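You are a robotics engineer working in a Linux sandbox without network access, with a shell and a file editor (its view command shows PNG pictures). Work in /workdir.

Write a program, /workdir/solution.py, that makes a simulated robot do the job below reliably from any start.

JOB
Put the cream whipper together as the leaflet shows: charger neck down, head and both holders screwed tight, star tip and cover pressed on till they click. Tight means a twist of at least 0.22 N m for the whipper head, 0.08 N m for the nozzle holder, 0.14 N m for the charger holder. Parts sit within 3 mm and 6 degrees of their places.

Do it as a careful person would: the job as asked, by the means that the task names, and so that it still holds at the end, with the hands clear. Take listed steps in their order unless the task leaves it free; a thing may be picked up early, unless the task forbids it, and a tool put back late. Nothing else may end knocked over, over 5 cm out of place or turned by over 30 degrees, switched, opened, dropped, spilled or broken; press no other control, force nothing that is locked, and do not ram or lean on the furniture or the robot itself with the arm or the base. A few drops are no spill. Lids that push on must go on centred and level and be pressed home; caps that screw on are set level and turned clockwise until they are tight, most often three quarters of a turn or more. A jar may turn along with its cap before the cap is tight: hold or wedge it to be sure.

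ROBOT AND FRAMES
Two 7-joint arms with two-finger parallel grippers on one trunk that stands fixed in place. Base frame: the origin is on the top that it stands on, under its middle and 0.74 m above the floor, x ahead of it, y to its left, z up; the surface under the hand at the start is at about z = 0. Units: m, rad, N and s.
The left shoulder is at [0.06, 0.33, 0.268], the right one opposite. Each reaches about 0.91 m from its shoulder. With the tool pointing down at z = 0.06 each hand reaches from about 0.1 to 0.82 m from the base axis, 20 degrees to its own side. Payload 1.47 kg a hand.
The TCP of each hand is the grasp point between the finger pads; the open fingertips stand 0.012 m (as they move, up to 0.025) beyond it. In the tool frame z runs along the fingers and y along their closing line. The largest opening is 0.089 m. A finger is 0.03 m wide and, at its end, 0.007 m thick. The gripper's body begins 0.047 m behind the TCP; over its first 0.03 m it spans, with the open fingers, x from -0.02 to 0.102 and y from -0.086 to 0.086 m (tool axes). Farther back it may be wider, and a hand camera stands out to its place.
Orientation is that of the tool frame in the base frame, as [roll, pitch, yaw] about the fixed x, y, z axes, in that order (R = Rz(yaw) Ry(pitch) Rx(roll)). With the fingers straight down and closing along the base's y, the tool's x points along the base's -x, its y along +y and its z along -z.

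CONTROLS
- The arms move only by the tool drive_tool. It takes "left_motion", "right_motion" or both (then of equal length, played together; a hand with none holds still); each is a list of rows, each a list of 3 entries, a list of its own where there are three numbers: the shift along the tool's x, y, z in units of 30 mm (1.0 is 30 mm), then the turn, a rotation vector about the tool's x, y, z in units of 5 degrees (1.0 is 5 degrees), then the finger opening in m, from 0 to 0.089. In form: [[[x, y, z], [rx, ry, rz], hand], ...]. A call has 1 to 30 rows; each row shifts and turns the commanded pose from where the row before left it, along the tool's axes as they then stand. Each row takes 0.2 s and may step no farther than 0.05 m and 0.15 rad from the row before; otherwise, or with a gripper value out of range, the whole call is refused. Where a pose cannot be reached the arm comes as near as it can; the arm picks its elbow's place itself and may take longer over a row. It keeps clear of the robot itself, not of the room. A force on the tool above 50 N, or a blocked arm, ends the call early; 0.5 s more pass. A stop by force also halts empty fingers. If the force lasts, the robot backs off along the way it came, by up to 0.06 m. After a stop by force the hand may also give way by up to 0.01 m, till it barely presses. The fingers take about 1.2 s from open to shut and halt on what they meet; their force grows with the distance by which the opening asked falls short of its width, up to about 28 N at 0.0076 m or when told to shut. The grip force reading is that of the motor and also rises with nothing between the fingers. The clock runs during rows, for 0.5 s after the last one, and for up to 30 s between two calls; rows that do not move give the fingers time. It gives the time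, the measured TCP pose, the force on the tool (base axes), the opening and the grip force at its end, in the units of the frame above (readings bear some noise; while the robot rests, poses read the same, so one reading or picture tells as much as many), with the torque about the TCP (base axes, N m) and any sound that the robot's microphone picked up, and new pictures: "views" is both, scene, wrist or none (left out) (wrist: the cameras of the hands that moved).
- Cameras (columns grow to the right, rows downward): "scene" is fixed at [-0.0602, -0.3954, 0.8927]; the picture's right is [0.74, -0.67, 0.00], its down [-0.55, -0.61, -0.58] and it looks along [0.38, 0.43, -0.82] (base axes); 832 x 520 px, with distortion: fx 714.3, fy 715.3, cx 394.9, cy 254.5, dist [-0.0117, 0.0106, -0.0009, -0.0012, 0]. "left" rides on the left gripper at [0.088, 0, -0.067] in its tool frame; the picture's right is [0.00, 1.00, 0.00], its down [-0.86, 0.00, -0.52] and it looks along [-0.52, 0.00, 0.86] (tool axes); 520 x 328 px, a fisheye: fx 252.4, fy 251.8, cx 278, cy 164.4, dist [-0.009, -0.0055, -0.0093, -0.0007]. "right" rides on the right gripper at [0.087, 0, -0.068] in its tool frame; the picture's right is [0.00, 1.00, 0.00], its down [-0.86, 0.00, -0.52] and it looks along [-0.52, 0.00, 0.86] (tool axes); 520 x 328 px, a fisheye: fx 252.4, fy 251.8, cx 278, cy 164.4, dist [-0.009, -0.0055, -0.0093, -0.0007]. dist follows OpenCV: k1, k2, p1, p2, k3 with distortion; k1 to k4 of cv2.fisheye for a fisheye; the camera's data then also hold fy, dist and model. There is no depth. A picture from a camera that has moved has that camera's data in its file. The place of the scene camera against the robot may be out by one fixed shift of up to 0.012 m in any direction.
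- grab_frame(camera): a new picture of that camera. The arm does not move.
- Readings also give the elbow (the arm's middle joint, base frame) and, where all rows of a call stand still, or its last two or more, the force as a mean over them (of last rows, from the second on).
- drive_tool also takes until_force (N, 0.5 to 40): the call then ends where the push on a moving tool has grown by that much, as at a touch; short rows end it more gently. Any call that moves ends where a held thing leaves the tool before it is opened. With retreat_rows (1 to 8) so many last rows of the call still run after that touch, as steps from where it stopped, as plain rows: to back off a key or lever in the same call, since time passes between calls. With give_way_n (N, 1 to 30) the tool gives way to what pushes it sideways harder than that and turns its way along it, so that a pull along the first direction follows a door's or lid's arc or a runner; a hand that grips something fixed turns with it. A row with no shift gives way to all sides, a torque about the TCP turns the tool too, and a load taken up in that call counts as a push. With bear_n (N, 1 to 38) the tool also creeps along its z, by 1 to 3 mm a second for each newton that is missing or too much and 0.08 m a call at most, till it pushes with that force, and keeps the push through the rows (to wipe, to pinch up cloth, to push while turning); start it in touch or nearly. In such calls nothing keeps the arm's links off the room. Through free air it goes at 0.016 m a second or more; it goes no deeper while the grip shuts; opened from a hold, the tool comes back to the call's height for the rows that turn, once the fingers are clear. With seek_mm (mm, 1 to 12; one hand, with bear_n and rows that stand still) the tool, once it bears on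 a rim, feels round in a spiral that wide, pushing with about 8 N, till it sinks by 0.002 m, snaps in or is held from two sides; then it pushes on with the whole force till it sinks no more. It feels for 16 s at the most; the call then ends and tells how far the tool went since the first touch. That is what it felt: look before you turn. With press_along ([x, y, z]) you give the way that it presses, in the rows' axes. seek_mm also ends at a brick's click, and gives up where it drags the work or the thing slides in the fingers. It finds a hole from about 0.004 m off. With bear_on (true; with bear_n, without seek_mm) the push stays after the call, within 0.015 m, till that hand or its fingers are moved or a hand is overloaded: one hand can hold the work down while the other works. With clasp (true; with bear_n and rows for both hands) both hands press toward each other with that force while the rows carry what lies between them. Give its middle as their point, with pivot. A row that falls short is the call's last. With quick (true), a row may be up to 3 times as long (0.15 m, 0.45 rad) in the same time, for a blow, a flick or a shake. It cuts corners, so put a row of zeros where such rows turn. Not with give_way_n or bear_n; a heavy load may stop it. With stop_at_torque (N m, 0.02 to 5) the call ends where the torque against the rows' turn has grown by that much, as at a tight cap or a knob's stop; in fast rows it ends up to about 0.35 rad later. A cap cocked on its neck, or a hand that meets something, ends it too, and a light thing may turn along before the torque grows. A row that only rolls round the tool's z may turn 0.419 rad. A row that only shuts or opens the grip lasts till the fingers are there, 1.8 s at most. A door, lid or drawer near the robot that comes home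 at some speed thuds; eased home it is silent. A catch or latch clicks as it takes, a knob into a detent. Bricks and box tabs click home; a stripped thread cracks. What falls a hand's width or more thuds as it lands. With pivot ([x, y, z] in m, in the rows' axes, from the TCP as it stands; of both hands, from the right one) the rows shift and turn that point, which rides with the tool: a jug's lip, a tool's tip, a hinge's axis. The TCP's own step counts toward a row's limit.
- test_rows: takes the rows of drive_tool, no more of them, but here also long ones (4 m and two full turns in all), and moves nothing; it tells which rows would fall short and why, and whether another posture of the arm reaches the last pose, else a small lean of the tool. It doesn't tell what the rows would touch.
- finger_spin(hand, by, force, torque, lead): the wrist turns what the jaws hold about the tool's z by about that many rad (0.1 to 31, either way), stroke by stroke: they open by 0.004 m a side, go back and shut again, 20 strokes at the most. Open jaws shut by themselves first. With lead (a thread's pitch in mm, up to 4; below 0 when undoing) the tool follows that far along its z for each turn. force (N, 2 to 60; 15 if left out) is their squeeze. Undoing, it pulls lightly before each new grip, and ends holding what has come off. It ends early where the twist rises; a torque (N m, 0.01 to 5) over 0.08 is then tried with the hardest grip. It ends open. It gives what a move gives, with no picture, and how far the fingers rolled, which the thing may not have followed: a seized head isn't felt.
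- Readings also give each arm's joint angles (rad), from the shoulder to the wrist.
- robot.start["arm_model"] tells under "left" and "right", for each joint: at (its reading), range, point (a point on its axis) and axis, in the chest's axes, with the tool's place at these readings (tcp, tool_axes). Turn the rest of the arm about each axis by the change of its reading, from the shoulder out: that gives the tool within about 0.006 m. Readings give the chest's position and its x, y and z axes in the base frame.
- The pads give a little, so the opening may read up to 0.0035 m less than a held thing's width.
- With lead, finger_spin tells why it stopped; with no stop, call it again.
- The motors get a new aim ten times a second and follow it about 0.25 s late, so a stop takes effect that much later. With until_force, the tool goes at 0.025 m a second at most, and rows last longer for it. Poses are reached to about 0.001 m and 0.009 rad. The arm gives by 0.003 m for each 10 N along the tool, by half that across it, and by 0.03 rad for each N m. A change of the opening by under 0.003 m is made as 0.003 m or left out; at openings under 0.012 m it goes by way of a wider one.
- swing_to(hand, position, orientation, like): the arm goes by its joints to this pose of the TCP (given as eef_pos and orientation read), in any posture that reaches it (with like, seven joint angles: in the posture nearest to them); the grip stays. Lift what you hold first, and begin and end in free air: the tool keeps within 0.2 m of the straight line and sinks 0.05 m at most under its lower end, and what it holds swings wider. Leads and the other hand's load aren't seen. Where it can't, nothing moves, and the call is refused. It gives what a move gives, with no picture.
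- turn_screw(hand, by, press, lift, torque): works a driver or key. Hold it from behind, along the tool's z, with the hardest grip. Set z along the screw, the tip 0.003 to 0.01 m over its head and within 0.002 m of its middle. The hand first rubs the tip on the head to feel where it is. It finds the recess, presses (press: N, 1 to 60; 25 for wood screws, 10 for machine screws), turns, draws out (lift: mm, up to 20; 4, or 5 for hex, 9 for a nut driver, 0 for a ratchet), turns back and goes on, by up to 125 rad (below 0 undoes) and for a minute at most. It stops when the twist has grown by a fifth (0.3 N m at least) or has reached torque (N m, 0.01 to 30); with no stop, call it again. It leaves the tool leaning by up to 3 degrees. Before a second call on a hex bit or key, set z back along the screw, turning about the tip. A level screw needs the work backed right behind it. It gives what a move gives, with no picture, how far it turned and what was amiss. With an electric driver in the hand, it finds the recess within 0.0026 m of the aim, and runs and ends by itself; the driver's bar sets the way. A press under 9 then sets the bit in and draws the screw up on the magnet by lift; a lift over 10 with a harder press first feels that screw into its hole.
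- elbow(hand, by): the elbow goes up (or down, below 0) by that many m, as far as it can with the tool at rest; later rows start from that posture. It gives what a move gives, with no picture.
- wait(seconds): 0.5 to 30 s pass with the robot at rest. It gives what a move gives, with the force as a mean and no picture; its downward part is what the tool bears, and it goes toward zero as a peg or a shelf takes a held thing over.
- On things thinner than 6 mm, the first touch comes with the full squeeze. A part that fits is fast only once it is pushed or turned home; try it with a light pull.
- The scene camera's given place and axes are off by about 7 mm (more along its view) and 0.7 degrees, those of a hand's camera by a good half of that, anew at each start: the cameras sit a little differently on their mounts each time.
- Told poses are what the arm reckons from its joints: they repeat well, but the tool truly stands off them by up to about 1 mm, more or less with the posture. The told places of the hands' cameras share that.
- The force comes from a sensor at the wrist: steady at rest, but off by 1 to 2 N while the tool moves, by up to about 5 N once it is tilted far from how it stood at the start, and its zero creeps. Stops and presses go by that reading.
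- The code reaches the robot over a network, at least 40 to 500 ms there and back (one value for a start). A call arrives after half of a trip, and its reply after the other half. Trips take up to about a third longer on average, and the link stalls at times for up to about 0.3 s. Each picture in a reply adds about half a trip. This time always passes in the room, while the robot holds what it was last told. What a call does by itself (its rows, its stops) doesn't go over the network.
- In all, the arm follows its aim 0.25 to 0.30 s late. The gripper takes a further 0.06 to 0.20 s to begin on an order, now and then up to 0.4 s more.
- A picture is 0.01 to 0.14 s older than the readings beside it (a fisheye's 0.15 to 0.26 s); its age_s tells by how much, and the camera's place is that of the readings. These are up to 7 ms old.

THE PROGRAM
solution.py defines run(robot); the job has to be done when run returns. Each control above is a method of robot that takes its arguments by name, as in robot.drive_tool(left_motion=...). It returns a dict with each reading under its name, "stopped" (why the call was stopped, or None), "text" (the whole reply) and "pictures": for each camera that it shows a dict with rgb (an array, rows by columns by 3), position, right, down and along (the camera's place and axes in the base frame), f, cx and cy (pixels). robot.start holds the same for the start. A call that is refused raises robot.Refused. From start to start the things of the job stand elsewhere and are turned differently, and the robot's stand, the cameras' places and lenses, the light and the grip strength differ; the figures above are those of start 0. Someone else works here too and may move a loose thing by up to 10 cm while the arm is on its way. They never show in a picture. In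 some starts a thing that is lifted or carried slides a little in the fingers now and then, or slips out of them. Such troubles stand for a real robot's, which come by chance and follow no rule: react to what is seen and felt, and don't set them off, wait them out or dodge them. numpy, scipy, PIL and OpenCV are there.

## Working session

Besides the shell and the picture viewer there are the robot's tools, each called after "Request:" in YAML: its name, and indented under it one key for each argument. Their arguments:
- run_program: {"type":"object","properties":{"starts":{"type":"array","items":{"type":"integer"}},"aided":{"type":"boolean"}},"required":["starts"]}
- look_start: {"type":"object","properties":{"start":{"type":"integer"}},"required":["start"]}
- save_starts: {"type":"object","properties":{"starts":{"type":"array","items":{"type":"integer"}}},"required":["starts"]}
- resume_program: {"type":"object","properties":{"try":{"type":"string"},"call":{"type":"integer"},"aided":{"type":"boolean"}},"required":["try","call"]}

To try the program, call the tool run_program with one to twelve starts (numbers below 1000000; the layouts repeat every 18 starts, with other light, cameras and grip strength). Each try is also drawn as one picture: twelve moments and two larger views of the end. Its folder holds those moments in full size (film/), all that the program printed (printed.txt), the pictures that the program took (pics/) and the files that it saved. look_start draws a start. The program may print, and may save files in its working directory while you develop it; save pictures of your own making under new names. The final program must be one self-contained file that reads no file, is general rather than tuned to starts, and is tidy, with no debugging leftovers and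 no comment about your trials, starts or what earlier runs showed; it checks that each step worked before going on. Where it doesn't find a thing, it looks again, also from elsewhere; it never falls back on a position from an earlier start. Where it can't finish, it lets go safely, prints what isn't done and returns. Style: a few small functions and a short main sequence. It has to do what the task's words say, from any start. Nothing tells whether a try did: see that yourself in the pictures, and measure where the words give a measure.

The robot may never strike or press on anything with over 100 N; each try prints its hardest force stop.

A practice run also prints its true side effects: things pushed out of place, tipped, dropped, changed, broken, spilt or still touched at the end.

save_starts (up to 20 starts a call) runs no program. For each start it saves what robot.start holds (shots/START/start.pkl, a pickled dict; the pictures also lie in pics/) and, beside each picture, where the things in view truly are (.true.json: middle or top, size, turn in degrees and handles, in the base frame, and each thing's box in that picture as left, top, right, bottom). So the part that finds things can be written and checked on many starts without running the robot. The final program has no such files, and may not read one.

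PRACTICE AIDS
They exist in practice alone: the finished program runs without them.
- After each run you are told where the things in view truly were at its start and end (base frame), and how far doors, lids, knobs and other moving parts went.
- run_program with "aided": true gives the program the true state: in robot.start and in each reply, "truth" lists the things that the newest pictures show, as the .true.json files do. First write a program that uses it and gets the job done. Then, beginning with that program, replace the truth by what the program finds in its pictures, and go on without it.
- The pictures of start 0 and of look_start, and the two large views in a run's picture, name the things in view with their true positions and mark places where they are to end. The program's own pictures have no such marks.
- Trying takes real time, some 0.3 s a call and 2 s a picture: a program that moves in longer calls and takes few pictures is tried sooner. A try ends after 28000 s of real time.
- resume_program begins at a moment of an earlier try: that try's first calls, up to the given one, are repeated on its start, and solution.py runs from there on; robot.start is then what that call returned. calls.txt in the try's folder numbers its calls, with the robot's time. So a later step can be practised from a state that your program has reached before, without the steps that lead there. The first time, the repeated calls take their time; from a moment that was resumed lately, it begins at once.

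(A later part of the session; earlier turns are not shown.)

```bash
cd /workdir; cat src/cc_search.py
```

```text
# ---------------------------------------------------------------- finding things

CELL = 4 * MM
FLOOR = grid(np.arange(0.02, 0.62, CELL), np.arange(-0.52, 0.58, CELL), [0])[:, :, 0]
LAYERS = np.arange(2.5, 60, 5) * MM

# Mean and leeway of redness, blueness and lightness, against the wood of the boards.
RED, BLUE = ((0.9, 0.03, -1), (0.3, 0.12, 1)), ((-0.4, 0.6, -0.6), (0.18, 0.2, 1))
BRASS, PINK = ((0.1, -0.65, -0.6), (0.1, 0.22, 1)), ((0.38, 0.22, -0.4), (0.13, 0.14, 1))
BLACK, WHITE = ((-0.06, 0.17, -1.1), (0.07, 0.1, 0.3)), ((-0.07, 0.17, 0), (0.05, 0.07, 0.4))
STEEL = ((-0.07, 0.17, -0.4), (0.05, 0.07, 1))
COLOURS = {"sleeve": RED, "gasket": BLUE, "charger": PINK, "star tip": RED, "charger holder": BLACK, "bottle": STEEL,
           "piston": BRASS, "head": BRASS, "measuring tube": WHITE, "cover": WHITE, "nozzle holder": STEEL}
# Polished walls mirror the wood, so the bottle is sought by its mouth and the head by its ports.
MARKS = {"bottle": turned("mouth", (0, 108), (21, 108), (21, 118), (0, 118)), "head": Thing("ports", HEAD.solids[1:3])}


def find_pale(paleness, inner, outer):
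    """Where on the floor's map a pale rectangle stands out best against a larger one around it; both are (x, y) corners in mm."""
    cells, best = grid(*[np.arange(-60, 61) * CELL] * 2, [0])[:, :, 0], (-np.inf, HERE)
    for axes in turn(rad(np.arange(-21, 22, 1.5))[:, None] * Z):
        inside, around = [Box((*low, -1), (*high, 1)).gap(cells @ axes) < 0 for low, high in (inner, outer)]
        around &= ~inside
        inside &= ndimage.binary_dilation(around, iterations=4)
        score = cv2.filter2D(paleness, -1, inside / inside.sum() - around / around.sum())
        best = max(best, (score.max(), frame(FLOOR.reshape(-1, 3)[score.argmax()], axes)), key=lambda pair: pair[0])
    return best[1]


def find_furniture(views):
    """The two boards and the leaflet. Their edges also set the cameras right, and the boards' wood gives their tint."""
    floor = FLOOR + 7 * MM * Z
    maps = np.array([np.where(view.shows(floor), view.sample(view.hues, view.pixel(floor)) @ [-1, 1, 0], np.nan) for view in views])
    cameras = {view.camera: [other.camera is view.camera for other in views] for view in views}
    for own in cameras.values():
        maps[own] -= np.nanpercentile(maps[own], 25)
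    paleness = np.ma.median(np.ma.masked_invalid(maps), 0).filled(0)
    leaflet = LEAFLET.at(find_pale(np.minimum(paleness, 0.5) * (paleness > 0.36), ((0, -210), (16, 210)), ((-16, -226), (16, 226))))
    paleness, poses = np.minimum(paleness, 0.28) * (place(inv(leaflet.pose), FLOOR)[..., 0] < 0), []
    for _ in range(2):
        poses.append(find_pale(paleness, ((-135, -100), (135, 100)), ((-151, -116), (151, 116))))
        paleness = paleness * (RIGHT_BOARD.at(poses[-1]).gap(FLOOR) > 0.01)
    right, left = sorted(poses, key=lambda pose: pose[1, 3])
    loose = {LEFT_BOARD.at(left): LEVEL, RIGHT_BOARD.at(right): LEVEL, leaflet: FREE}
    if min(fit(views, loose, reaches=(14, 8, 4, 3, 2), mounts=1)) < 0.3:
        raise Trouble("the boards and the leaflet were not made out")
    wood = np.vstack([place(board.pose, grid(np.arange(-120, 121, 8), np.arange(-88, 89, 8), [9]).reshape(-1, 3) * MM)
                      for board in list(loose)[:2]])
    for camera, own in cameras.items():
        camera.tint = np.median(np.vstack([view.sample(view.hues, view.pixel(wood[view.shows(wood)]))
                                           for view in itertools.compress(views, own)]), 0)
    return list(loose)


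class Scene:
    """What a search can count on: the boards, the leaflet, and the other things whose places are known."""

    def __init__(self, furniture, others):
        self.boards, self.leaflet, self.others = furniture[:2], furniture[2], list(others)
        ahead, aside, _ = place(inv(self.leaflet.pose), FLOOR).transpose(2, 0, 1)
        self.bare = np.float32(((ahead < 0) | (np.abs(aside) > 0.215) & (ahead < 0.19)) & (TRUNK.gap(FLOOR) > 0.01))

    def ground(self, points):
        """The height of the table, board or peg under the points."""
        over = [np.any([board.gap(points * [1, 1, 0] + up * Z, MM) < 0 for board in self.boards], 0) for up in (5 * MM, 15 * MM)]
        return 9 * MM * over[0] + 10 * MM * over[1]


def settled(part, scene):
    """The part as it would stand or lie at rest, with its middle where it is."""
    level = np.sign(part.axis[2]) * Z if abs(part.axis[2]) > 0.7 else unit(part.axis * [1, 1, 0])
    part = part.at(twisted(part.pose, np.r_[0, 0, 0, np.cross(part.axis, level)], part.centre))
    slopes = grid(*[np.tan(rad(np.arange(-24, 24.1, 1.5)))] * 2, [0]).reshape(-1, 3)
    for _ in range(2):
        points, middle = place(part.pose, part.surface[::len(part.surface) // 500 + 1]), place(part.pose, part.middle[None] * Z)[0]
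        lifts = (scene.ground(points) - points[:, 2] - slopes @ (points - middle).T).max(1)
        best = (lifts + 0.5 * MM * norm(slopes, axis=1)).argmin()
        part = part.at(twisted(part.pose, np.r_[lifts[best] * Z, np.cross(slopes[best], Z)], middle))
    return part


def lies(part):
    """The ways a part can rest on the table with its middle over the origin: standing, on its head, or lying."""
    yaws = rad(np.arange(0, 360, 15))
    ways = [(0, yaw) for yaw in yaws[:1 if len(part.solids) == 1 else None]]
    ways += [(np.pi, 0), *[(np.pi / 2, yaw) for yaw in yaws]] * (part.name != "bottle")
    things = [part.at(frame(axes=turn(yaw * Z) @ turn(tilt * Y))) for tilt, yaw in ways]
    return [thing.at(shifted(thing.pose, -np.r_[thing.centre[:2], place(thing.pose, thing.surface)[:, 2].min()])) for thing in things]


def votes(views, colour, heights, scene):
    """For each height over the floor's map, the share of the pictures that show the colour there, with bare wood behind."""
    cells = FLOOR[:, :, None] + heights[..., None] * Z
    total, count = np.zeros((2, *heights.shape), np.float32)
    for view in views:
        near = view.shows(cells.mean(2), 0) & (norm(FLOOR - view.eye, axis=2) < 0.55)
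        pixels, rays = view.pixel(cells[near]), cells[near] - view.eye
        behind = view.eye - rays * view.eye[2] / np.minimum(rays[..., 2:], -MM)
        counts = (view.sample((view.clear > 2) * view.uncovered([scene.leaflet, *scene.others]), pixels)
                  * view.sample(scene.bare, (behind - FLOOR[0, 0])[..., 1::-1] / CELL))
        total[near] += counts * view.sample(view.likeness(colour), pixels)
        count[near] += counts
    return total / (count + 2)


def guesses(views, part, scene):
    """For each of the places that show most of the part's colour, the likeliest poses there."""
    mark, layers = MARKS.get(part.name, part), LAYERS + 0.08 * (part.name == "bottle")
    share = votes(views, COLOURS[part.name], np.minimum(scene.ground(FLOOR), 9 * MM)[..., None] + layers, scene) ** 1.5
    cells, scores, ways = grid(*[np.arange(-16, 17) * CELL] * 2, layers), [], lies(part)
    for way in ways:
        gaps = mark.at(way.pose).gap(cells)
        inside, around = gaps < 1.5 * MM, (5 * MM < gaps) & (gaps < 12 * MM)
        kernel = np.float32(inside / inside.sum() - around / around.sum())
        scores.append(sum(cv2.filter2D(share[..., k], -1, kernel[..., k]) for k in range(len(layers)) if kernel[..., k].any()))
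    scores = np.array(scores) * scene.bare
    least, standing = 0.3 * scores.max(), sum(way.axis[2] > 0.9 for way in ways)
    while scores.max() > least:
        near = norm(FLOOR - FLOOR.reshape(-1, 3)[scores.max(0).argmax()], axis=2) < 0.6 * mark.size
        best, spots = scores[:, near].max(1), FLOOR[near][scores[:, near].argmax(1)]
        yield [part.at(shifted(ways[k].pose, spots[k])) for k in dict.fromkeys([*np.argsort(-best)[:3], best[:standing].argmax()])]
        scores[:, ndimage.binary_dilation(near, iterations=4)] = 0


def nearest_views(views, thing, count=6):
    views = [view for view in views if view.shows(thing.centre, 8)]
    return sorted(views, key=lambda view: norm(view.eye - thing.centre))[:count]


def mouth_darkness(views, part):
    """How much darker the part's lower end shows than its upper one; an end that is not seen counts as a shaded wall."""
    points, shades = place(part.pose, part.surface), []
    wall = np.percentile([view.sample(view.hues, view.pixel(points))[:, 2] for view in views], 85) - 0.35
    for end, out in zip(place(part.pose, np.outer([0, part.solids[0][0].height], Z)), (-part.axis, part.axis)):
        seen = [view.sample(view.hues, view.pixel(end))[2] for view in views if unit(view.eye - end) @ out > 0.3 and view.shows(end)]
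        shades.append(np.median(seen) if seen else wall)
    return shades[1] - shades[0]


def refined(views, part, scene):
    """How well the part matches the pictures once it is fitted to their edges, at rest if that goes with them, and the part so."""
    part = settled(part, scene)
    views, things = nearest_views(views, part), scene.boards + scene.others
    if not views:
        return 0, part
    free = fit(views, {part: FREE * [1, 1, 0.3, 0.4, 0.4, 1]}, things, reaches=(5, 3))[0] - 0.06, part
    part = settled(part, scene)
    resting = fit(views, {part: FREE * [0.3, 0.3, 0.05, 0.1, 0.1, 0.5]}, things, reaches=(2,))[0], part
    score, part = best_of([free, resting])
    if part.name in ("cover", "charger holder"):
        score += 0.15 * np.clip(mouth_darkness(views, part), -0.4, 0.4)
    return score + 0.05 * (part.name == "piston") * part.axis[2], part


def best_of(results):
    return max(results, key=lambda result: result[0], default=(0, None))


def turned_round(part):
    """Poses that are easily taken for the part's: end for end, or the head with its ports swapped."""
    middle, half = part.middle[2] * Z, turn(np.pi * (Y if len(part.solids) == 1 else Z))
    shifts = {"bottle": [], "sleeve": [], "gasket": [], "nozzle holder": [-8], "charger": [0, -8]}.get(part.name, [0])
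    return [part.at(part.pose @ frame(middle + along * MM * Z, half) @ frame(-middle)) for along in shifts]


def best_fit(views, poses, scene):
    """The best match, and the part in that pose, starting from the poses, from beside them and from the best one turned round."""
    best = best_of([refined(views, part, scene) for part in poses])
    for part in (poses[0], best[1]):
        if best[0] < 0.55:
            best = best_of([best, *[refined(views, part.at(shifted(part.pose, 6 * MM * side)), scene) for side in (X, Y, -X, -Y)]])
    return best_of([best, *[refined(views, part, scene) for part in turned_round(best[1])]])


def search(views, part, scene):
    """The best match of the part anywhere in the pictures, and the part in that pose."""
    best = 0, None
    for poses in itertools.islice(guesses(views, part, scene), 4):
        if best[0] < 0.48:
            best = best_of([best, best_fit(views, poses, scene)])
    return best
```

```bash
cd /workdir; cat src/d_arms.py
```

```text
# ---------------------------------------------------------------- the arms

OPEN = 0.089
DOWN = np.diag([-1.0, 1, -1])
REST = np.array([0.6, -0.2, 0, 2, 0, 1.4, 0])
STIFFNESS = np.array([0.7, 1, 1, 0.3, 1, 0.3, 0])
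LINK_RADIUS = 0.06
CRUISE = 0.095


def clearance(points, things, within=0.03):
    """For each set of points, how near it comes to the things."""
    return np.min([thing.gap(points, within).min(-1) for thing in things], 0)


class Arm:
    """One arm with its gripper and camera. `load` is what it holds, placed in the tool's frame."""

    def __init__(self, cell, side):
        start = cell.robot.start
        model, chest = start["arm_model"][side], np.array(start["chest position"])
        self.cell, self.side, self.opening, self.load = cell, side, OPEN, None
        self.zero, self.limits = np.array(model["at"]), np.array(model["range"]).T
        self.points, self.axes = model["point"] + chest, unit(np.array(model["axis"]))
        self.tcp = frame(model["tcp"] + chest, Rotation.from_matrix(np.array(model["tool_axes"]).T).as_matrix())
        self.camera = Camera(start["pictures"][side], self.pose)

    def reading(self, name):
        return np.array(self.cell.state[f"{self.side}_{name}"])

    @property
    def pose(self):
        return frame(self.reading("eef_pos"), Rotation.from_euler("xyz", self.reading("orientation")).as_matrix())

    @property
    def posture(self):
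        return self.reading("joint angles")

    @property
    def hand(self):
        return gripper(round(self.reading("opening") / MM)).at(self.pose)

    @property
    def body(self):
        forearm = self.links(self.posture[None])[0]
        return Thing("arm", [(Balls(np.vstack([spread(self.points[0], forearm[0], 0.04), forearm]), LINK_RADIUS), HERE)])

    def chain(self, postures):
        """The tool's poses, and the joints' places and axes."""
        poses, points, axes = np.tile(HERE, (len(postures), 1, 1)), [], []
        for angles, point, axis in zip((postures - self.zero).T, self.points, self.axes):
            points.append(place(poses, point[None])[:, 0])
            axes.append(poses[:, :3, :3] @ axis)
            poses = poses @ frame(point) @ frame(axes=turn(angles[:, None] * axis)) @ frame(-point)
        return poses @ self.tcp, np.stack(points, 1), np.stack(axes, 1)

    def links(self, postures):
        """Centres of spheres that fill the forearm and the wrist."""
        tools, joints, _ = self.chain(postures)
        forearm = joints[:, 3, None] + (joints[:, 4] - joints[:, 3])[:, None] * np.linspace(0, 1, 9)[:, None]
        return np.concatenate([forearm, place(tools, np.outer([-0.24, -0.2], Z))], 1)

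    def solve(self, goals, postures, ease=25):
        """Postures that reach the goals, found from the given ones and eased toward rest, and whether they do."""
        for step in range(ease + 12):
            tools, points, axes = self.chain(postures)
            error = np.c_[goals[..., :3, 3] - tools[:, :3, 3],
                          0.3 * Rotation.from_matrix(goals[..., :3, :3] @ tools[:, :3, :3].swapaxes(1, 2)).as_rotvec()]
            rates = np.concatenate([np.cross(axes, tools[:, None, :3, 3] - points), 0.3 * axes], 2)
            pull = (REST - postures) * STIFFNESS * 0.2 * (step < ease)
            left = error - np.einsum("nj,njk->nk", pull, rates)
            move = pull + (rates @ np.linalg.solve(rates.swapaxes(1, 2) @ rates + 1e-4 * np.eye(6), left[..., None]))[..., 0]
            move /= np.maximum(1, np.abs(move).max(1, keepdims=True) / 0.4)
            postures = np.clip(postures + move, self.limits[0] + 0.12, self.limits[1] - 0.12)
        return postures, norm(error, axis=1) < 0.3 * MM

    def reach(self, goals, things):
        """For each goal the easiest posture that keeps the links clear, and its strain; infinite if there is none."""
        seeds = REST + [[0, 0, 0, 0, 0, 0, -2], [0] * 7, [0, 0, 0, 0, 0, 0, 2], [0, 0, 0.5, 0, 1, 0, 0], [0, 0, -0.5, 0, -1, 0, 0]]
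        postures, reached = self.solve(np.repeat(goals, len(seeds), 0), np.tile(seeds, (len(goals), 1)))
        reached &= clearance(self.links(postures), things, 0.1) > LINK_RADIUS + 0.01
        near_limit = np.maximum(0.45 - np.minimum(postures - self.limits[0], self.limits[1] - postures), 0).sum(1)
        strain = np.where(reached, norm((postures - REST) * STIFFNESS, axis=1) + 3 * near_limit, np.inf)
        best = strain.reshape(len(goals), -1).argmin(1) + len(seeds) * np.arange(len(goals))
        return postures[best], strain[best]

    @property
    def other(self):
        return next(arm for arm in self.cell.arms if arm is not self)

    @property
    def carried(self):
        return [self.load.at(self.pose @ self.load.pose)] if self.load else []

    def obstacles(self, but=()):
        things = [TABLE, TRUNK, *self.cell.things, self.other.hand, self.other.body, *self.other.carried]
        return [thing for thing in things if thing not in but]

    def outline(self):
        """Points on the hand and its load, in the tool's frame."""
        hand = gripper(round(self.reading("opening") / MM)).surface[::3]
        return np.vstack([hand, place(self.load.pose, self.load.surface[::3])]) if self.load else hand

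    def call(self, control, **arguments):
        try:
            self.cell.state = getattr(self.cell.robot, control)(**arguments)
        except self.cell.robot.Refused as refusal:
            raise Trouble(f"the {self.side} arm refused: {refusal}")
        return self.cell.state["stopped"]

    def drive(self, rows, **options):
        """Play rows of (shift, turn) in the tool's axes; returns why they were stopped, if they were."""
        rows = [[list(shift / 0.03), list(rotation / rad(5)), float(self.opening)] for shift, rotation in rows]
        return self.call("drive_tool", **{f"{self.side}_motion": rows}, **options)

    def line(self, goal, step=0.03, **options):
        """Move the tool straight to the goal; returns why it was stopped, if it was."""
        way = inv(self.pose) @ goal
        rotation = Rotation.from_matrix(way[:3, :3]).as_rotvec()
        count = int(max(min(norm(way[:3, 3]) / step, 29), norm(rotation) / 0.12)) + 1
        return self.drive([(way[:3, 3] @ turn(rotation * k / count) / count, rotation / count) for k in range(count)], **options)

    def grip(self, opening):
        opening = min(max(opening, 0), OPEN)
        if opening != self.opening:
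            self.opening = opening
            self.drive([(0 * Z, 0 * Z)] * 2)

    def route(self, goal):
        """Postures that lead to the goal posture through free air; none if there is no way."""
        ends, outline, things = np.array([self.posture, goal]), self.outline(), self.obstacles()

        def room(postures):
            """For each posture: the hand's height, its distance from things, and that of the links."""
            points = place(self.chain(postures)[0], outline)
            return np.c_[points[..., 2].min(1), clearance(points, things), clearance(self.links(postures), things, 0.1)]

        least = np.minimum(room(ends).min(0) * [0.85, 0.7, 0.9], [CRUISE - 0.012, 0.02, LINK_RADIUS])
        free = functools.cache(lambda a, b: (room(spread(stops[a], stops[b], 0.04)) > least).all())
        eased = [shifted(tool, up * Z - back * tool[:3, 2]) for up in (0, 0.04, 0.12) for back in (0, 0.05, 0.12)
                 for tool in self.chain(ends)[0]]
        hubs = [[swivel, -0.3, 0, 2.1, 0, 1.2, end[6]] for swivel in (-0.8, -0.2, 0.4, 1) for end in ends]
        stops, more = ends, np.vstack([self.solve(np.array(eased[2:]), np.tile(ends, (8, 1)), 0)[0], hubs])
        for _ in range(3):
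            stops = np.vstack([stops, more[(room(more) > least).all(1)]])
            lengths = norm(stops[:, None] - stops, axis=2) + 0.1
            while (onward := csgraph.dijkstra(lengths, indices=1, return_predecessors=True)[1])[0] >= 0:
                way = [0]
                while way[-1] != 1 and free(way[-1], onward[way[-1]]):
                    way.append(onward[way[-1]])
                if way[-1] == 1:
                    return stops[way]
                lengths[way[-1], onward[way[-1]]] = lengths[onward[way[-1]], way[-1]] = np.inf
            more = np.clip(RNG.normal(RNG.choice(stops, 30), 0.35), self.limits[0] + 0.15, self.limits[1] - 0.15)
        return []

    def swing(self, postures):
        """Travel through the postures, in stages so short that the arm keeps to the checked way."""
        for a, b in itertools.pairwise(postures):
            count = int(np.abs((b - a) / [0.8, 0.6, 0.8, 0.6, 0.8, 0.8, 2]).max()) + 1
            for stage in a + (b - a) * np.arange(1, count + 1)[:, None] / count:
                tool = self.chain(stage[None])[0][0]
                if self.call("swing_to", hand=self.side, position=list(tool[:3, 3]), like=list(stage),
                             orientation=list(Rotation.from_matrix(tool[:3, :3]).as_euler("xyz"))):
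                    raise Trouble(self.cell.state["stopped"])

    def go(self, goals, costs=0, within=0.015):
        """Travel to the cheapest of the goals that is clear and in reach, and return its number."""
        costs = np.zeros(len(goals)) + costs
        for batch in np.array_split(np.argsort(costs), len(goals) // 40 + 1):
            batch = batch[clearance(place(goals[batch], self.outline()), self.obstacles()) > within]
            if len(batch):
                postures, strain = self.reach(goals[batch], self.obstacles())
                total = costs[batch] + 0.3 * strain + 0.05 * norm(postures - self.posture, axis=1)
                for k in np.argsort(total)[:2]:
                    if np.isfinite(total[k]) and len(way := self.route(postures[k])):
                        self.swing(way)
                        return batch[k]
        raise Trouble(f"the {self.side} arm finds no free way")

    def raised(self, tool):
        """The tool pose moved up till the hand and its load are above all that lies about."""
        return shifted(tool, max(CRUISE - place(tool, self.outline())[:, 2].min(), 0) * Z)

    def rise(self):
        if norm(self.raised(self.pose) - self.pose) > 5 * MM:
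            self.line(self.raised(self.pose))

    def park(self):
        outward = np.sign(self.points[0, 1])
        goal = frame((0.22, outward * 0.52, 0.35), turn(outward * rad(90) * Z) @ DOWN)
        if norm(goal - self.pose) > 0.05:
            self.rise()
            self.go(goal[None])

    def look(self):
        self.call("wait", seconds=0.5)
        return View(self.cell.robot.grab_frame(camera=self.side)["pictures"][self.side], self.camera, self.hand)

    def viewpoints(self, target, *options):
        """Tool poses that show the target, for all choices of (bearing, angle of height, distance, roll, aim)."""
        choices = grid(*options).reshape(-1, 5)
        bearing, height, distance, roll, aim = choices.T[..., None]
        axes = turn(bearing * Z) @ turn(-height * Y) @ np.array([-Y, Z, -X]).T @ turn(roll * Z) @ turn(-aim * X)
        back = heading(bearing[:, 0]) * np.cos(height) + Z * np.sin(height)
        return frame(target + distance * back, axes) @ inv(self.camera.mount), choices
```

```bash
cd /workdir; cat src/f_handling.py
```

```text
# ---------------------------------------------------------------- taking and placing

SPINS = frame(axes=turn(rad(np.arange(0, 360, 15))[:, None] * Z))


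def bands(name):
    """Where the jaws can close on a part: (opening, offset of their middle from its axis, from height, to height)."""
    if name == "sleeve":
        return np.array([(7.3, 26.2, 0, 45), (7.3, -26.2, 0, 45)]) * MM
    return [(2 * a[0], 0, a[1], b[1]) for a, b in PARTS[name].solids[0][0].sides if a[0] == b[0] and b[1] - a[1] > 4 * MM]


@functools.cache
def holds(name):
    """Ways to hold a part: (cost, lean from its axis, width in mm, tool pose in its frame).

    The soft sleeve is pinched by its wall. The gasket creeps toward the fingertips, so it is taken deep.
    """
    found = []
    for width, offset, low, high in bands(name):
        lean, aside, height = grid(rad(np.arange(-150, 151, 15)), np.arange(-9, 10, 3) * MM,
                                   np.arange(low - 9 * MM, high + 12 * MM, 2 * MM)).reshape(-1, 3).T
        tips = frame(np.c_[aside, 0 * aside + offset, height], turn(lean[:, None] * Y) @ DOWN)
        line = place(inv(tips), spread(low * Z, high * Z, MM))
        touch = (np.abs(line[..., 0]) < 13.5 * MM) & (-38 * MM < line[..., 2]) & (line[..., 2] < -0.4 * MM)
        length = touch.sum(1)
        off_middle = np.abs((line[..., 0] * touch).sum(1)) / np.maximum(length, 1)
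        cost = (0.25 * np.abs(lean) + 0.8 * (1 - np.minimum(length / 17, 1)) + 8 * off_middle
                + 15 * np.abs(aside + 0.006 * np.sin(lean)) + (60 if name == "gasket" else -2) * height)
        tools = tips @ frame(-fingertip(width) * Z)
        found += [(cost[k], abs(lean[k]), width / MM, tools[k]) for k in np.flatnonzero(length >= min(7, touch.shape[1] - 1))]
    return found


def room_for(tools, width, spare, things, within=0.012):
    """How much room the hand has at these poses, shut and opened by `spare` mm, and on its way up from them."""
    room = np.full(len(tools), within)
    for opening, lift in [(0, 0), (spare, 0), (spare, 0.015), (spare, 0.04), (spare, 0.075)]:
        free = room > 0
        if free.any():
            points = place(shifted(tools[free], lift * Z), gripper(round(width + opening)).surface[::2])
            room[free] = np.minimum(room[free], clearance(points, things, within))
    return room


def squared(part):
    """The pose of a turned part, turned about its axis so that its y is level."""
    return frame(part.pose[:3, 3], axes_from(part.axis, Z + 0.01 * X)) if len(part.solids) == 1 else part.pose


def grasps(cell, part, goals, upright):
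    """Grasps with room both where the part is and at some of its goals: (cost, tool pose, width, opening, goals' tools)."""
    ground = [TABLE, *cell.boards]
    near = [thing for thing in (TRUNK, *cell.things) if thing is not part and thing not in ground]
    tilt = np.arccos(np.clip(part.axis[2], -1, 1))
    ranked = [(cost + 0.5 * (lean - tilt) ** 2, lean, *rest) for cost, lean, *rest in holds(part.name)]
    for cost, lean, width, hold in sorted(ranked, key=lambda hold: hold[0]):
        tools = squared(part) @ SPINS @ hold
        tools = tools[(tools[:, 2, 2] < -0.4) & (np.abs(tools[:, 2, 1]) < 0.13 + 0.2 * (abs(part.axis[2]) > 0.9))]
        tools = tools[clearance(place(tools, gripper(round(width)).surface[:230]), ground) > 0.8 * MM]
        if len(tools) and (lean == 0 or not upright):
            tools = tools[clearance(place(tools, gripper(round(width + 3)).surface), [part]) > 0.9 * MM]
            at_goal = room_for(goals @ hold, width, 7, ground + near, 3 * MM) if len(tools) else np.zeros(len(goals))
            ends = (goals @ hold)[at_goal > max(MM, 0.7 * at_goal.max())]
            for spare, haste in [(16, 0), (8, 0.15)] * bool(len(ends)):
                low, room = room_for(tools, width, spare, ground, 3 * MM), room_for(tools, width, spare, near)
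                costs = cost + haste + 40 * (0.012 - room) + 100 * (6 * MM - low - at_goal.max()) + 2 * np.abs(tools[:, 2, 1])
                yield cost, [(costs[k], tools[k], width, width + spare, ends)
                             for k in np.flatnonzero((low > 1.3 * MM) & (room > 2 * MM))]


def plan_grasp(cell, part, goals, upright=False):
    """The best (arm, tool pose, width, opening) to take the part and bring it to one of the goals, or None."""
    things, options = [TABLE, TRUNK, *cell.things], []
    for least, more in itertools.chain(grasps(cell, part, goals, upright), [(np.inf, [])]):
        options = sorted(options + more, key=lambda option: option[0])
        while options and (options[0][0] < least + 0.1 or len(options) > 150):
            batch, options = options[:16], options[16:]
            costs, tools = map(np.array, list(zip(*batch))[:2])
            strains = [np.maximum(*[arm.reach(shifted(tools, lift * Z), things)[1] for lift in (0, CRUISE)]) for arm in cell.arms]
            totals = costs + 0.15 * np.array(strains)
            for side, k in zip(*np.unravel_index(np.argsort(totals, None)[:6], totals.shape)):
                if np.isfinite(totals[side, k]) and cell.arms[side].reach(batch[k][4], things)[1].min() < 2.5:
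                    return cell.arms[side], *batch[k][1:4]
    return None


def apart(angles, other):
    return np.abs((angles - other + np.pi) % (2 * np.pi) - np.pi)


def bearing(vector):
    return np.arctan2(vector[..., 1], vector[..., 0])


def look_round(cell, target, count=3, distance=0.19):
    """Pictures of a place from above and from several sides, taken by the arm that has it easiest."""
    above = frame(target + 0.1 * Z, DOWN)[None]
    arm = min(cell.arms, key=lambda arm: norm(arm.points[0] - target) + 9 * bool(arm.load))
    arm.other.park()
    arm.rise()
    arm.grip(OPEN)
    goals, choices = arm.viewpoints(target, rad(np.arange(0, 360, 20)), rad([58, 70, 46]), [distance, distance + 0.04], [0], [0, 0.3])
    costs = 2 * np.abs(choices[:, 1] - rad(58)) + 8 * choices[:, 2] + 0.5 * choices[:, 4]
    costs += 20 * np.maximum(CRUISE + 0.015 - goals[:, 2, 3], 0)
    views = []
    for _ in range(count):
        chosen = arm.go(goals, costs)
        costs = costs + np.maximum(rad(100) - apart(choices[:, 0], choices[chosen, 0]), 0)
        views.append(arm.look())
    return views


def watch(arm, target):
    """Bring the other hand's camera to where it sees the target from another side than this hand's does."""
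    own = bearing((arm.pose @ arm.camera.mount)[:3, 3] - target)
    goals, choices = arm.other.viewpoints(target, own + rad(np.r_[-135:-44:15, 45:136:15]), rad([12, 24, 36]), [0.15, 0.18, 0.22],
                                          rad([0, 90, -90, 180]), [-0.3, 0, 0.15])
    eyes = (goals @ arm.other.camera.mount)[:, :3, 3]
    sight = target + (eyes - target)[:, None] * np.linspace(0.12, 0.9, 25)[:, None]
    blocked = np.maximum(6 * MM - clearance(sight, [arm.hand, *arm.cell.things]), 0)
    costs = 0.6 * np.abs(apart(choices[:, 0], own) - rad(100)) + np.abs(choices[:, 1] - rad(22)) + 10 * choices[:, 2]
    arm.other.go(goals, costs + 0.5 * np.abs(choices[:, 4]) + 200 * blocked, 0.022)


def pick(cell, part, arm, tool, width, opening, squeeze):
    arm.other.park()
    arm.rise()
    arm.grip(opening * MM)
    arm.go(arm.raised(tool)[None], within=3 * MM)
    arm.line(shifted(tool, 0.012 * Z))
    if arm.line(tool, until_force=8):
        raise Trouble(f"the hand met something on its way down to the {part.name}")
    arm.grip((width - squeeze) * MM)
    held = inv(arm.pose) @ part.pose
    arm.load = part.at(held)
    cell.things.remove(part)
    arm.line(shifted(arm.pose, 0.012 * Z), step=0.004)
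    arm.rise()
```

```bash
cd /workdir; cat ex2.py; cat xcell.py; cat rec.py
```

```text
from xcell import *
from rec import *
def tr(c,*ns):
    for name,k,r in c.robot.log[::-1]:
        if name=='grab_frame': return [(t['name'][-8:],t['centre'],t['foot_top_z'],t['tilt'],t['yaw']) for t in r['truth'] if any(n in t['name'] for n in ns)]
def setup(c):
    c.seats={'bottle':HERE};c.whipper=c.parts['bottle']
def seat(c,name,x,z):
    c.seats[name]=mm(x,0,z);W=Thing('whipper',[(s,T@at) for n,T in c.seats.items() for s,at in PARTS[n].solids],c.whipper.pose)
    c.things[c.things.index(c.whipper)]=W;c.whipper=W
def refit(c,p):
    V=look_round(c,p.centre);old=p.centre
    sl=LEVEL if p.axis[2]>0.999 else FREE
    m=fit(V,{p:sl},[t for t in c.things if t is not p],reaches=(6,3,2),drift=0.3*MM);print(p.name,'refit',np.round(m,2),(p.centre-old)*1e3,p.axis)
def align(c,arm,at,hover,n=3,tag=''):
    W=c.whipper
    for i in range(n):
        V=[arm.look(),arm.other.look()];held=arm.carried[0];w0=W.pose;h0=held.pose
        others=[arm.hand,arm.other.hand]+[t for t in c.things if t is not W]
        m=fit(V,{held:np.array([2,2,2,40,40,100*(held.name=='head')])*MM,W:LEVEL*[.3,.3,0,0,0,.2*('head' in c.seats)]+[0,0,0.5*MM,0,0,0]},others,reaches=(8,4,2) if i==0 else (3,2),drift=0.4*MM)
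        arm.load=held.at(inv(arm.pose)@held.pose)
        goal=(W.pose@at)[:3,3]+hover*Z
        rot=np.cross(held.axis,Z);err=goal-held.pose[:3,3]
        print(' align',held.name,np.round(m,2),'held moved',(held.centre-held.at(h0).centre)*1e3,'W',(W.pose-w0)[:3,3]*1e3,'err',err*1e3,'rot',np.degrees(rot))
        geo.sheet([overlay(v,[held,W],(held.pose[:3,3]),0.05,450,others) for v in V],2,f'al_{held.name[:9].replace(" ","")}{tag}.png')
        if norm(err[:2])<0.3*MM and norm(rot)<rad(0.7): break
        arm.line(twisted(arm.pose,np.r_[err,rot],held.pose[:3,3]))
def bring(c,p,at,hover,squeeze=8,plan_at=0):
    goal=c.whipper.pose@at;refit(c,p)
    g=plan_grasp(c,p,shifted(goal,plan_at*Z)@SPINS);arm=g[0];h=inv(p.pose)@g[1]@frame(fingertip(g[2]*MM)*Z)
    print('grasp',arm.side,g[2:],h[:3,3]*1e3,h[:3,2])
    if p.name=='gasket':
        arm.other.park();arm.rise();arm.grip(g[3]*MM);arm.go(arm.raised(g[1])[None],within=3*MM)
        for k in range(5):
            arm.grip(g[3]*MM);arm.line(g[1],until_force=8);arm.grip(40.6*MM);held=inv(arm.pose)@p.pose@mm(z=-3);arm.line(shifted(arm.pose,0.024*Z));arm.look();print(tr(c,'gasket'))
            z=tr(c,'gasket')[0][1][2]
            if z>0.0375: held=inv(arm.pose)@shifted(p.pose,(z-0.022)*Z);break
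            if z>0.027: arm.line(shifted(arm.pose,(0.0235-z)*Z))
        arm.load=p.at(held);c.things.remove(p);arm.rise()
    else: pick(c,p,*g,squeeze)
    tools=frame(goal[:3,3])@SPINS@inv(arm.load.pose)
    room=room_for(shifted(tools,plan_at*Z),g[2],7,c.things,3*MM);tools=tools[room>0.7*room.max()]
    k=arm.go(shifted(tools,(hover+0.02)*Z),within=3*MM);arm.line(shifted(tools[k],hover*Z))
    watch(arm,goal[:3,3]+(hover-0.003)*Z);align(c,arm,at,hover)
    return arm
def lower(c,arm,z,force=3,step=1.5*MM):
    while (d:=arm.carried[0].pose[2,3]-z)>0.7*MM:
        st=arm.line(shifted(arm.pose,-min(d,28*step)*Z),step=step,until_force=force)
        if st or d<28*step: break
    print(' lowered to',arm.carried[0].pose[:3,3]*1e3,arm.reading('ft_force'))
def release(c,arm,x,z,spare=7,lift=0.06):
    held=arm.carried[0];arm.grip(arm.reading('opening')+spare*MM);arm.load=None
    if held.name=='head': c.whipper.pose=frame(c.whipper.pose[:3,3],axes_from(Z,held.pose[:3,0]))
    arm.line(shifted(arm.pose,lift*Z));seat(c,held.name,x,z)
def check(c,arm,name,tag=''):
    W=c.whipper;p=PARTS[name].at(W.pose@c.seats[name]);rest=Thing('w',[(s,T@at) for n,T in c.seats.items() if n!=name for s,at in PARTS[n].solids],W.pose)
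    V=[arm.look(),arm.other.look()];others=[arm.hand,arm.other.hand]+[t for t in c.things if t is not W]
    m=fit(V,{p:FREE*[.2,.2,.4,.1,.1,.1],rest:LEVEL*.2},others,reaches=(8,4,2),drift=0.3*MM);print(' check',name,np.round(m,2),(inv(rest.pose)@p.pose)[:3,3]*1e3,p.axis)
    geo.sheet([overlay(v,[p,rest],p.centre,0.07,450,[arm.hand]) for v in V],2,f'ck_{name[:9].replace(" ","")}{tag}.png')
def steady(c,sweep):
    W=c.whipper;ch=grid(rad(np.arange(0,360,10)),rad([2,6,10]),[0.073,0.078],[0.014]).reshape(-1,4)
    tools=frame(W.pose[:3,3]+ch[:,2:3]*Z,turn(ch[:,:1]*Z)@turn((np.pi/2-ch[:,1:2])*Y)@DOWN)@frame(-0.014*Z)
    hand=gripper(70).surface[::2]
    room=np.min([clearance(place(tools@frame(-b*Z),hand),[ROOM,TRUNK,*c.things],0.008) for b in (0,0.03,0.06)],0)
    tools,ch=tools[room>0.005],ch[room>0.005];best=[]
    for a in c.arms:
        st=np.maximum(a.reach(tools,[ROOM,TRUNK,*c.things])[1],a.reach(tools@frame(-0.06*Z),[ROOM,TRUNK,*c.things])[1])+4*ch[:,1]+20*ch[:,2];best.append(st);print('steady',a.side,np.isfinite(st).sum(),st.min(),ch[st.argmin()],tools[st.argmin()][:3,0])
    return tools,best
def hold_bottle(c,arm):
    tools,best=steady(c,None);st=best[c.arms.index(arm)];ok=np.isfinite(st);tools=tools[ok]
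    arm.rise();arm.grip(0.07);k=arm.go(tools@frame(-0.06*Z),st[ok],within=4*MM)
    arm.line(tools[k],until_force=5);arm.grip(0.044);print('holding',arm.reading('opening'),arm.reading('ft_force'))
def inh(c,arm,n):
    arm.look();t=tr(c,n)[0];print('   in hand',n,place(inv(arm.pose),np.array([t[1]]))[0]*1e3,'tilt',t[3],'o',arm.reading('opening'),'tip %.1f'%(fingertip(arm.reading('opening'))*1e3))
def top(c,arm,x,ztip,width,spins=SPINS):
    tools=c.whipper.pose@mm(x,0,ztip)@spins@frame(axes=DOWN)@frame(-fingertip(width*MM)*Z)
    return tools
def rewhip(c,z=False):
    W=c.whipper;V=look_round(c,W.pose[:3,3]+0.14*Z,distance=0.17);w0=W.pose
    print('whipper',np.round(fit(V,{W:LEVEL},[t for t in c.things if t is not W],reaches=(8,4,2),drift=0.3*MM),2),(W.pose-w0)[:3,3]*1e3,'x heading',np.degrees(bearing(w0[:3,0])),np.degrees(bearing(W.pose[:3,0])))
def done(a): a.park();a.other.park()
def strokes(c,R,x,ztip,width,stop,spare=11,lift=0.0,n=8,step=15):
    L=R.other;W=c.whipper;tot=0;R.rise();R.grip((width+spare)*MM)
    T=top(c,R,x,ztip,width);ok=room_for(T,width+4,spare-4,[W,L.hand],0.01)>1.5*MM;T=T[ok];print('spins free',ok.sum())
    q,st=R.reach(T,R.obstacles());k=R.go(shifted(T,0.05*Z),q[:,6],within=0.004)
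    V=[L.look(),R.look()];w0=W.pose;print('fit',fit(V,{W:LEVEL*[.2,.2,0,0,0,.3]},[L.hand,R.hand],reaches=(8,4,2),drift=0.3*MM),(W.pose-w0)[:3,3]*1e3)
    R.line(top(c,R,x,ztip,width)[ok][k],until_force=5);vb=c.robot.verbose
    for i in range(n):
        R.grip(0);print(' gripped',R.reading('opening'),R.reading('ft_force'),R.reading('ft_torque'),'z',R.pose[2,3]);log=[];a=0
        while R.posture[6]<2.5:
            st=R.call('drive_tool',**{R.side+'_motion':[[[0,0,0],[0,0,step/20],0]]*4},bear_n=3,stop_at_torque=stop);a+=step
            log.append(R.reading('ft_torque')[2])
            if st or log[-1]>stop: break
        tot+=a;L.look();print(' stroke',a,'total',tot,'Mz',(np.array(log)*100).astype(int).tolist(),'z',R.pose[2,3],R.reading('ft_force'),tr(c,'holder','bottle'))
        if st or log[-1]>stop: return
        R.grip((width+spare)*MM);back=R.posture[6]+2.7;m=int(back/0.4)+1;R.drive([(0*Z,-back/m*Z)]*m)
def tighten(c,R,goal,n=14):
    log=[]
    for k in range(n):
        R.drive([(0*Z,rad(1)*Z)]*2);log.append(R.reading('ft_torque')[2])
        if log[-1]>goal: break
    R.call('wait',seconds=1);print('tighten',np.array(log),R.reading('ft_torque'));R.other.look();print(tr(c,'holder','bottle','head'))
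def push(c,a,n=14,limit=33):
    f0=a.reading('ft_force')[2];log=[]
    for k in range(n):
        st=a.drive([(-MM*Z@a.pose[:3,:3],0*Z)]);t=c.state['text'];log.append((a.pose[2,3]*1e3,a.reading('ft_force')[2]-f0))
        if 'heard' in t: print('  heard',k,[l for l in t.split('\n') if 'heard' in l])
        if log[-1][1]>limit or st: break
    print('push',np.round(log,1).tolist(),a.reading('ft_force'),st)
def yaws(c,a,tag): a.look();print(tag,[(t[0],t[2][0],t[4]) for t in tr(c,'r holder','e holder','star','cover','head','bottle')])
def press_top(c,a,x,ztop,force=36):
    done(a);a.grip(0);T=top(c,a,x,ztop+4,0);room=room_for(T,0,0,[c.whipper],0.01);T=T[room>0.7*room.max()];print('room',room.max(),len(T))
    k=a.go(shifted(T,0.03*Z),within=0.004);a.line(T[k]);watch(a,(c.whipper.pose@mm(x,0,ztop-15))[:3,3]);push(c,a,22,force);a.other.look();print(tr(c,'cover','star','bottle'));a.line(shifted(a.pose,0.04*Z))
import sys; sys.path.insert(0,'/workdir')
from dev import *
import pickle,traceback
class XCell:
    def __init__(s,robot,start=None):
        s.robot=robot;s.state=robot.start;s.things=[];s.P=[]
        if start is not None:
            import types
            s0=pickle.load(open(f'/workdir/shots/{start}/start.pkl','rb'));s.robot=types.SimpleNamespace(start=s0);s.state=s0
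        s.arms=[Arm(s,h) for h in('left','right')];s.robot=robot;s.state=robot.start
    def shot(s,arm,tag=''):
        v=arm.look();s.P.append(dict(tag=tag,h=arm.side,T=arm.pose,pic=v.lens,r={k:x for k,x in s.state.items() if k not in('pictures','arm_model')}));return v
    def save(s): pickle.dump(s.P,open('data.pkl','wb'));sys.stdout.flush()
def which_start():
    import os;return int(os.getcwd().split('start')[-1].split('_')[0])
def seed(c,s):
    G=pickle.load(open('/workdir/gt.pkl','rb'))[s]
    F=[f.at(p) for f,p in zip((LEFT_BOARD,RIGHT_BOARD,LEAFLET),G['F'])];c.boards=F[:2]
    c.parts={m.name:m.at(G['parts'][m.name]) for m in TN.values()};c.things=F+list(c.parts.values())
    for a in c.arms: a.camera.error=G['cams'][a.side]
# development wrapper: logs every call, keeps pictures, makes checkpoints
import pickle,sys,time,numpy as np
class Rec:
    def __init__(s,robot,n=0):
        s.r=robot;s.start=robot.start;s.Refused=robot.Refused;s.n=n;s.verbose=True;s.log=[]
    def __getattr__(s,name):
        f=getattr(s.r,name)
        def call(**k):
            s.n+=1
            try: r=f(**k)
            except s.Refused as e: print(f'  #{s.n} {name} REFUSED {e}');raise
            s.log.append((name,k,r))
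            if name not in('swing_to','wait','grab_frame') or r.get('stopped'):
                h=k.get('hand') or ('left' if 'left_motion' in k else 'right')
                opt={a:(np.round(b,2).tolist() if np.ndim(b) else b) for a,b in k.items() if 'motion' not in a and a not in('hand','like','position','orientation')}
                known=('time','left_','right_','chest','joint','left joints allow','right joints allow')
                extra=' / '.join(l for l in r['text'].split('\n') if l.strip() and not l.startswith(known))
                if (extra and s.verbose is not None) or s.verbose: print(f"  #{s.n} {r['time']:.0f}s {name[:6]} {h[0]} {opt or ''} p{np.round(np.array(r[h+'_eef_pos'])*1e3,1)} F{np.round(r[h+'_ft_force'],1)} Mz{r[h+'_ft_torque'][2]:.3f} o{r[h+'_opening']*1e3:.1f} g{r[h+'_gripper_force']:.0f} j7 {r[h+'_joint angles'][6]:.2f} {extra[:400]}")
            return r
        return call
def checkpoint(c,name,**more):
    rb=c.robot;c.robot=None;pickle.dump((c,rb.n,more),open(f'ck_{name}.pkl','wb'));c.robot=rb;print('CHECKPOINT',name,rb.n,flush=True)
def restore(robot,fn):
    c,n,more=pickle.load(open(fn,'rb'));c.robot=Rec(robot,n);return c,more
```

```bash
cd /workdir; cat t14.py; cat dev.py; cat fake.py; cat t10.py; cat data.py; cat solution.py; cat lg.sh; nproc; free -m
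```

```text
from col import *
from multiprocessing import Pool
import sys
FU=pickle.load(open('furn.pkl','rb'))
def load(s):
    V,F,P=scene(s)
    for v,q in zip(V,survey(s)): v.camera.tint=FU[s]['cams'][q['h']][1]
    return V,F,P
def err(a,b):
    e=np.degrees(np.arccos(np.clip(a.axis@b.axis,-1,1)))
    if a.name=='head': e=np.degrees(Rotation.from_matrix(a.pose[:3,:3].T@b.pose[:3,:3]).magnitude())
    if a.name in('sleeve','gasket'): e=min(e,180-e)
    return norm(a.centre-b.centre)*1e3,e
def one(s):
    V,F,P=load(s);sc=Scene(F,[]);out=[]
    for n in COLOURS:
        t=time.time();m,p=search(V,PARTS[n],sc);p=p or PARTS[n]
        out.append((s,n,time.time()-t,(m,*err(p,P[n])),p.pose));sc.others.append(p)
    return out
if __name__=='__main__':
    with Pool(2) as p: R=sum(p.map(one,[int(a) for a in sys.argv[1:]] or range(18),1),[])
    pickle.dump(R,open('found.pkl','wb'))
    for n in COLOURS:
        r=[x[:4] for x in R if x[1]==n];ok=[x for x in r if x[3][1]<2.5 and x[3][2]<8]
        print(n.ljust(15),'t%.1f'%np.mean([x[2] for x in r]),'ok',len(ok),'m %.2f..%.2f'%(min([x[3][0] for x in ok],default=0),max([x[3][0] for x in ok],default=0)),' '.join('[%d m%.2f %.0fmm %.0f°]'%(x[0],*x[3]) for x in r if x not in ok))
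from whip import *
from data import *
import geo,time
np.set_printoptions(precision=2,suppress=True,linewidth=200)
def views_of(P,cams=None):
    cams=cams or {q['h']:Camera(q['pic'],q['T']) for q in P}
    return [View(q['pic'],cams[q['h']],gripper(round(1000*q['r'][q['h']+'_opening']) if 'r' in q else 89).at(q['T'])) for q in P],cams
def overlay(view,things,c=None,half=None,n=400,others=(),gamma=0.7):
    rgb=(255*(view.lens['rgb']/255.)**gamma).astype(np.uint8)
    if c is None: k=2;o=np.zeros(2);im=cv2.resize(rgb,None,fx=2,fy=2,interpolation=cv2.INTER_CUBIC);f=lambda p:(p+0.5)*2-0.5
    else:
        pc=view.pixel(np.array(c,float));k=n/2/(half*252/norm(view.eye-c))
        M=np.array([[k,0,n/2-k*pc[0]],[0,k,n/2-k*pc[1]]]);im=cv2.warpAffine(rgb,M,(n,n),flags=cv2.INTER_CUBIC);f=lambda p:p*k+M[:,2]
    for t in things:
        e=Edges(view,t,[o for o in (*things,*others) if o is not t],2)
        for p,m in zip(f(e.pixels),e.match()):
            cv2.circle(im,tuple(np.round(p*16).astype(int)),14,(0,255,0) if m>0.4 else (255,0,255),-1,cv2.LINE_AA,4)
    return im
def furniture_truth(s):
    t=truth(s);out=[]
    for th in(LEFT_BOARD,RIGHT_BOARD): out.append(th.at(frame(t[th.name]['centre'][:2]+[0],turn(Z*rad(t[th.name]['yaw']+90)))))
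    l=t['leaflet'];out.append(LEAFLET.at(frame(l['centre'][:2]+[0],turn(Z*rad(l['yaw']+90)))@mm(-96.5)))
    return out
TN={'whipper bottle':BOTTLE,'grip sleeve':SLEEVE,'measuring tube':TUBE,'gasket':GASKET,'whipper head':HEAD,'valve piston':PISTON,'nozzle holder':NOZZLE_HOLDER,'cream charger':CHARGER,'charger holder':CHARGER_HOLDER,'star tip':TIP,'tip cover':COVER}
# kinematic stand-in for the robot (no physics, no pictures)
from dev import *
import pickle
class Fake:
    class Refused(Exception): pass
    def __init__(s,start):
        s.start=pickle.load(open(f'/workdir/shots/{start}/start.pkl','rb'));s.state={k:v for k,v in s.start.items()};s.state['stopped']=None;s.n=0;s.t=0;s.cell=None
    def arm(s,h): return s.cell.arms[h=='right']
    def put(s,h,q,T=None):
        T=s.arm(h).chain(np.array(q)[None])[0][0] if T is None else T
        s.state[h+'_joint angles']=list(q);s.state[h+'_eef_pos']=list(T[:3,3]);s.state[h+'_orientation']=list(Rotation.from_matrix(T[:3,:3]).as_euler('xyz'))
    def out(s,dt): s.n+=1;s.t+=dt;s.state['time']=s.t;s.state['text']='';return dict(s.state)
    def swing_to(s,hand,position,orientation,like): s.put(hand,like);return s.out(2)
    def drive_tool(s,left_motion=None,right_motion=None,**k):
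        h='left' if left_motion else 'right';a=s.arm(h);T=a.pose;q=a.posture[None]
        for sh,r,o in left_motion or right_motion:
            T=T@frame(np.array(sh)*0.03,turn(np.array(r)*rad(5)));q,ok=a.solve(T[None],q,0)
            if not ok[0]: print('   !! row falls short',h,np.round(q,2))
        s.put(h,q[0],T);s.state[h+'_opening']=o;return s.out(0.7+0.2*len(left_motion or right_motion))
    def wait(s,seconds): return s.out(seconds)
    def grab_frame(s,camera):
        a=s.arm(camera);C=a.pose@a.camera.told;p=dict(s.start['pictures'][camera]);p.update(position=C[:3,3],right=C[:3,0],down=C[:3,1],along=C[:3,2])
        return dict(s.out(0.5),pictures={camera:p})
from xcell import *;from fake import *
import whip
s=1;rb=Fake(s);c=XCell(rb);rb.cell=c;seed(c,s);P=c.parts
p=P['measuring tube'];goal=P['bottle'].pose@mm(0,0,82.6)
look_round(c,p.centre)
g=plan_grasp(c,p,goal@SPINS);arm=g[0];pick(c,p,*g,8)
tools=frame(goal[:3,3])@SPINS@inv(arm.load.pose);k=arm.go(shifted(tools,0.06*Z),within=3*MM)
print(arm.side,arm.pose,arm.other.pose)
o=arm.other;orig=o.route
def route(goal):
    ends=np.array([o.posture,goal]);tools=o.chain(ends)[0];print(ends,tools[:,:3,3])
    for t in o.obstacles(): print(t.name,clearance(place(tools,o.outline()),[t]),clearance(o.links(ends),[t],0.1))
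    return orig(goal)
o.route=route
t=time.time();watch(arm,goal[:3,3]+0.037*Z);print(time.time()-t,rb.n)
import pickle,json,glob,numpy as np
def survey(s): return pickle.load(open(glob.glob(f'/workdir/runs/00[67]_start{s}/data.pkl')[0],'rb'))
def truth(s):
    d={}
    for t in json.load(open(f'/workdir/shots/{s}/pics/000_scene.true.json'))['things']:
        n=t['name']
        if n=='drying board': n='left board' if t['size'][2]<0.03 else 'right board'
        d[n]=t
    return d
import sys; sys.path.insert(0,'/workdir')
from ex2 import *
def run(robot):
    sys.stdout=open('log.txt','w',buffering=1);c=XCell(Rec(robot));c.robot.verbose=False;seed(c,which_start());L,R=c.arms
    try:
        L.park();R.park()
        for a,sg in((R,-1),(L,1)):
            G=np.array([frame((x,sg*y,z),turn(-sg*rad(az)*Z)@turn(-rad(t)*Y)@DOWN) for t in (80,70,60) for x in(0.42,0.36) for y in(0.2,0.1) for z in(0.33,0.38) for az in(20,35)])
            k=a.go(G,np.arange(len(G))*0.02);c.shot(a);print(k,a.pose[:3,3],a.pose[:3,2]);a.park()
        c.save();geo.sheet([p['pic']['rgb'] for p in c.P],2,'wall.png',1.4)
    except Exception: traceback.print_exc(file=sys.stdout)
#!/bin/bash
cat /workdir/runs/$1*/log.txt | sed 's/stopped in row \([0-9]*\) ([a-z ]*): \(.\{0,28\}\)[^/]*/STOP \1 \2/' | cut -c1-${2:-200}
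2
               total        used        free      shared  buff/cache   available
Mem:            3984         245        3829          13          68        3739
Swap:              0           0           0
```

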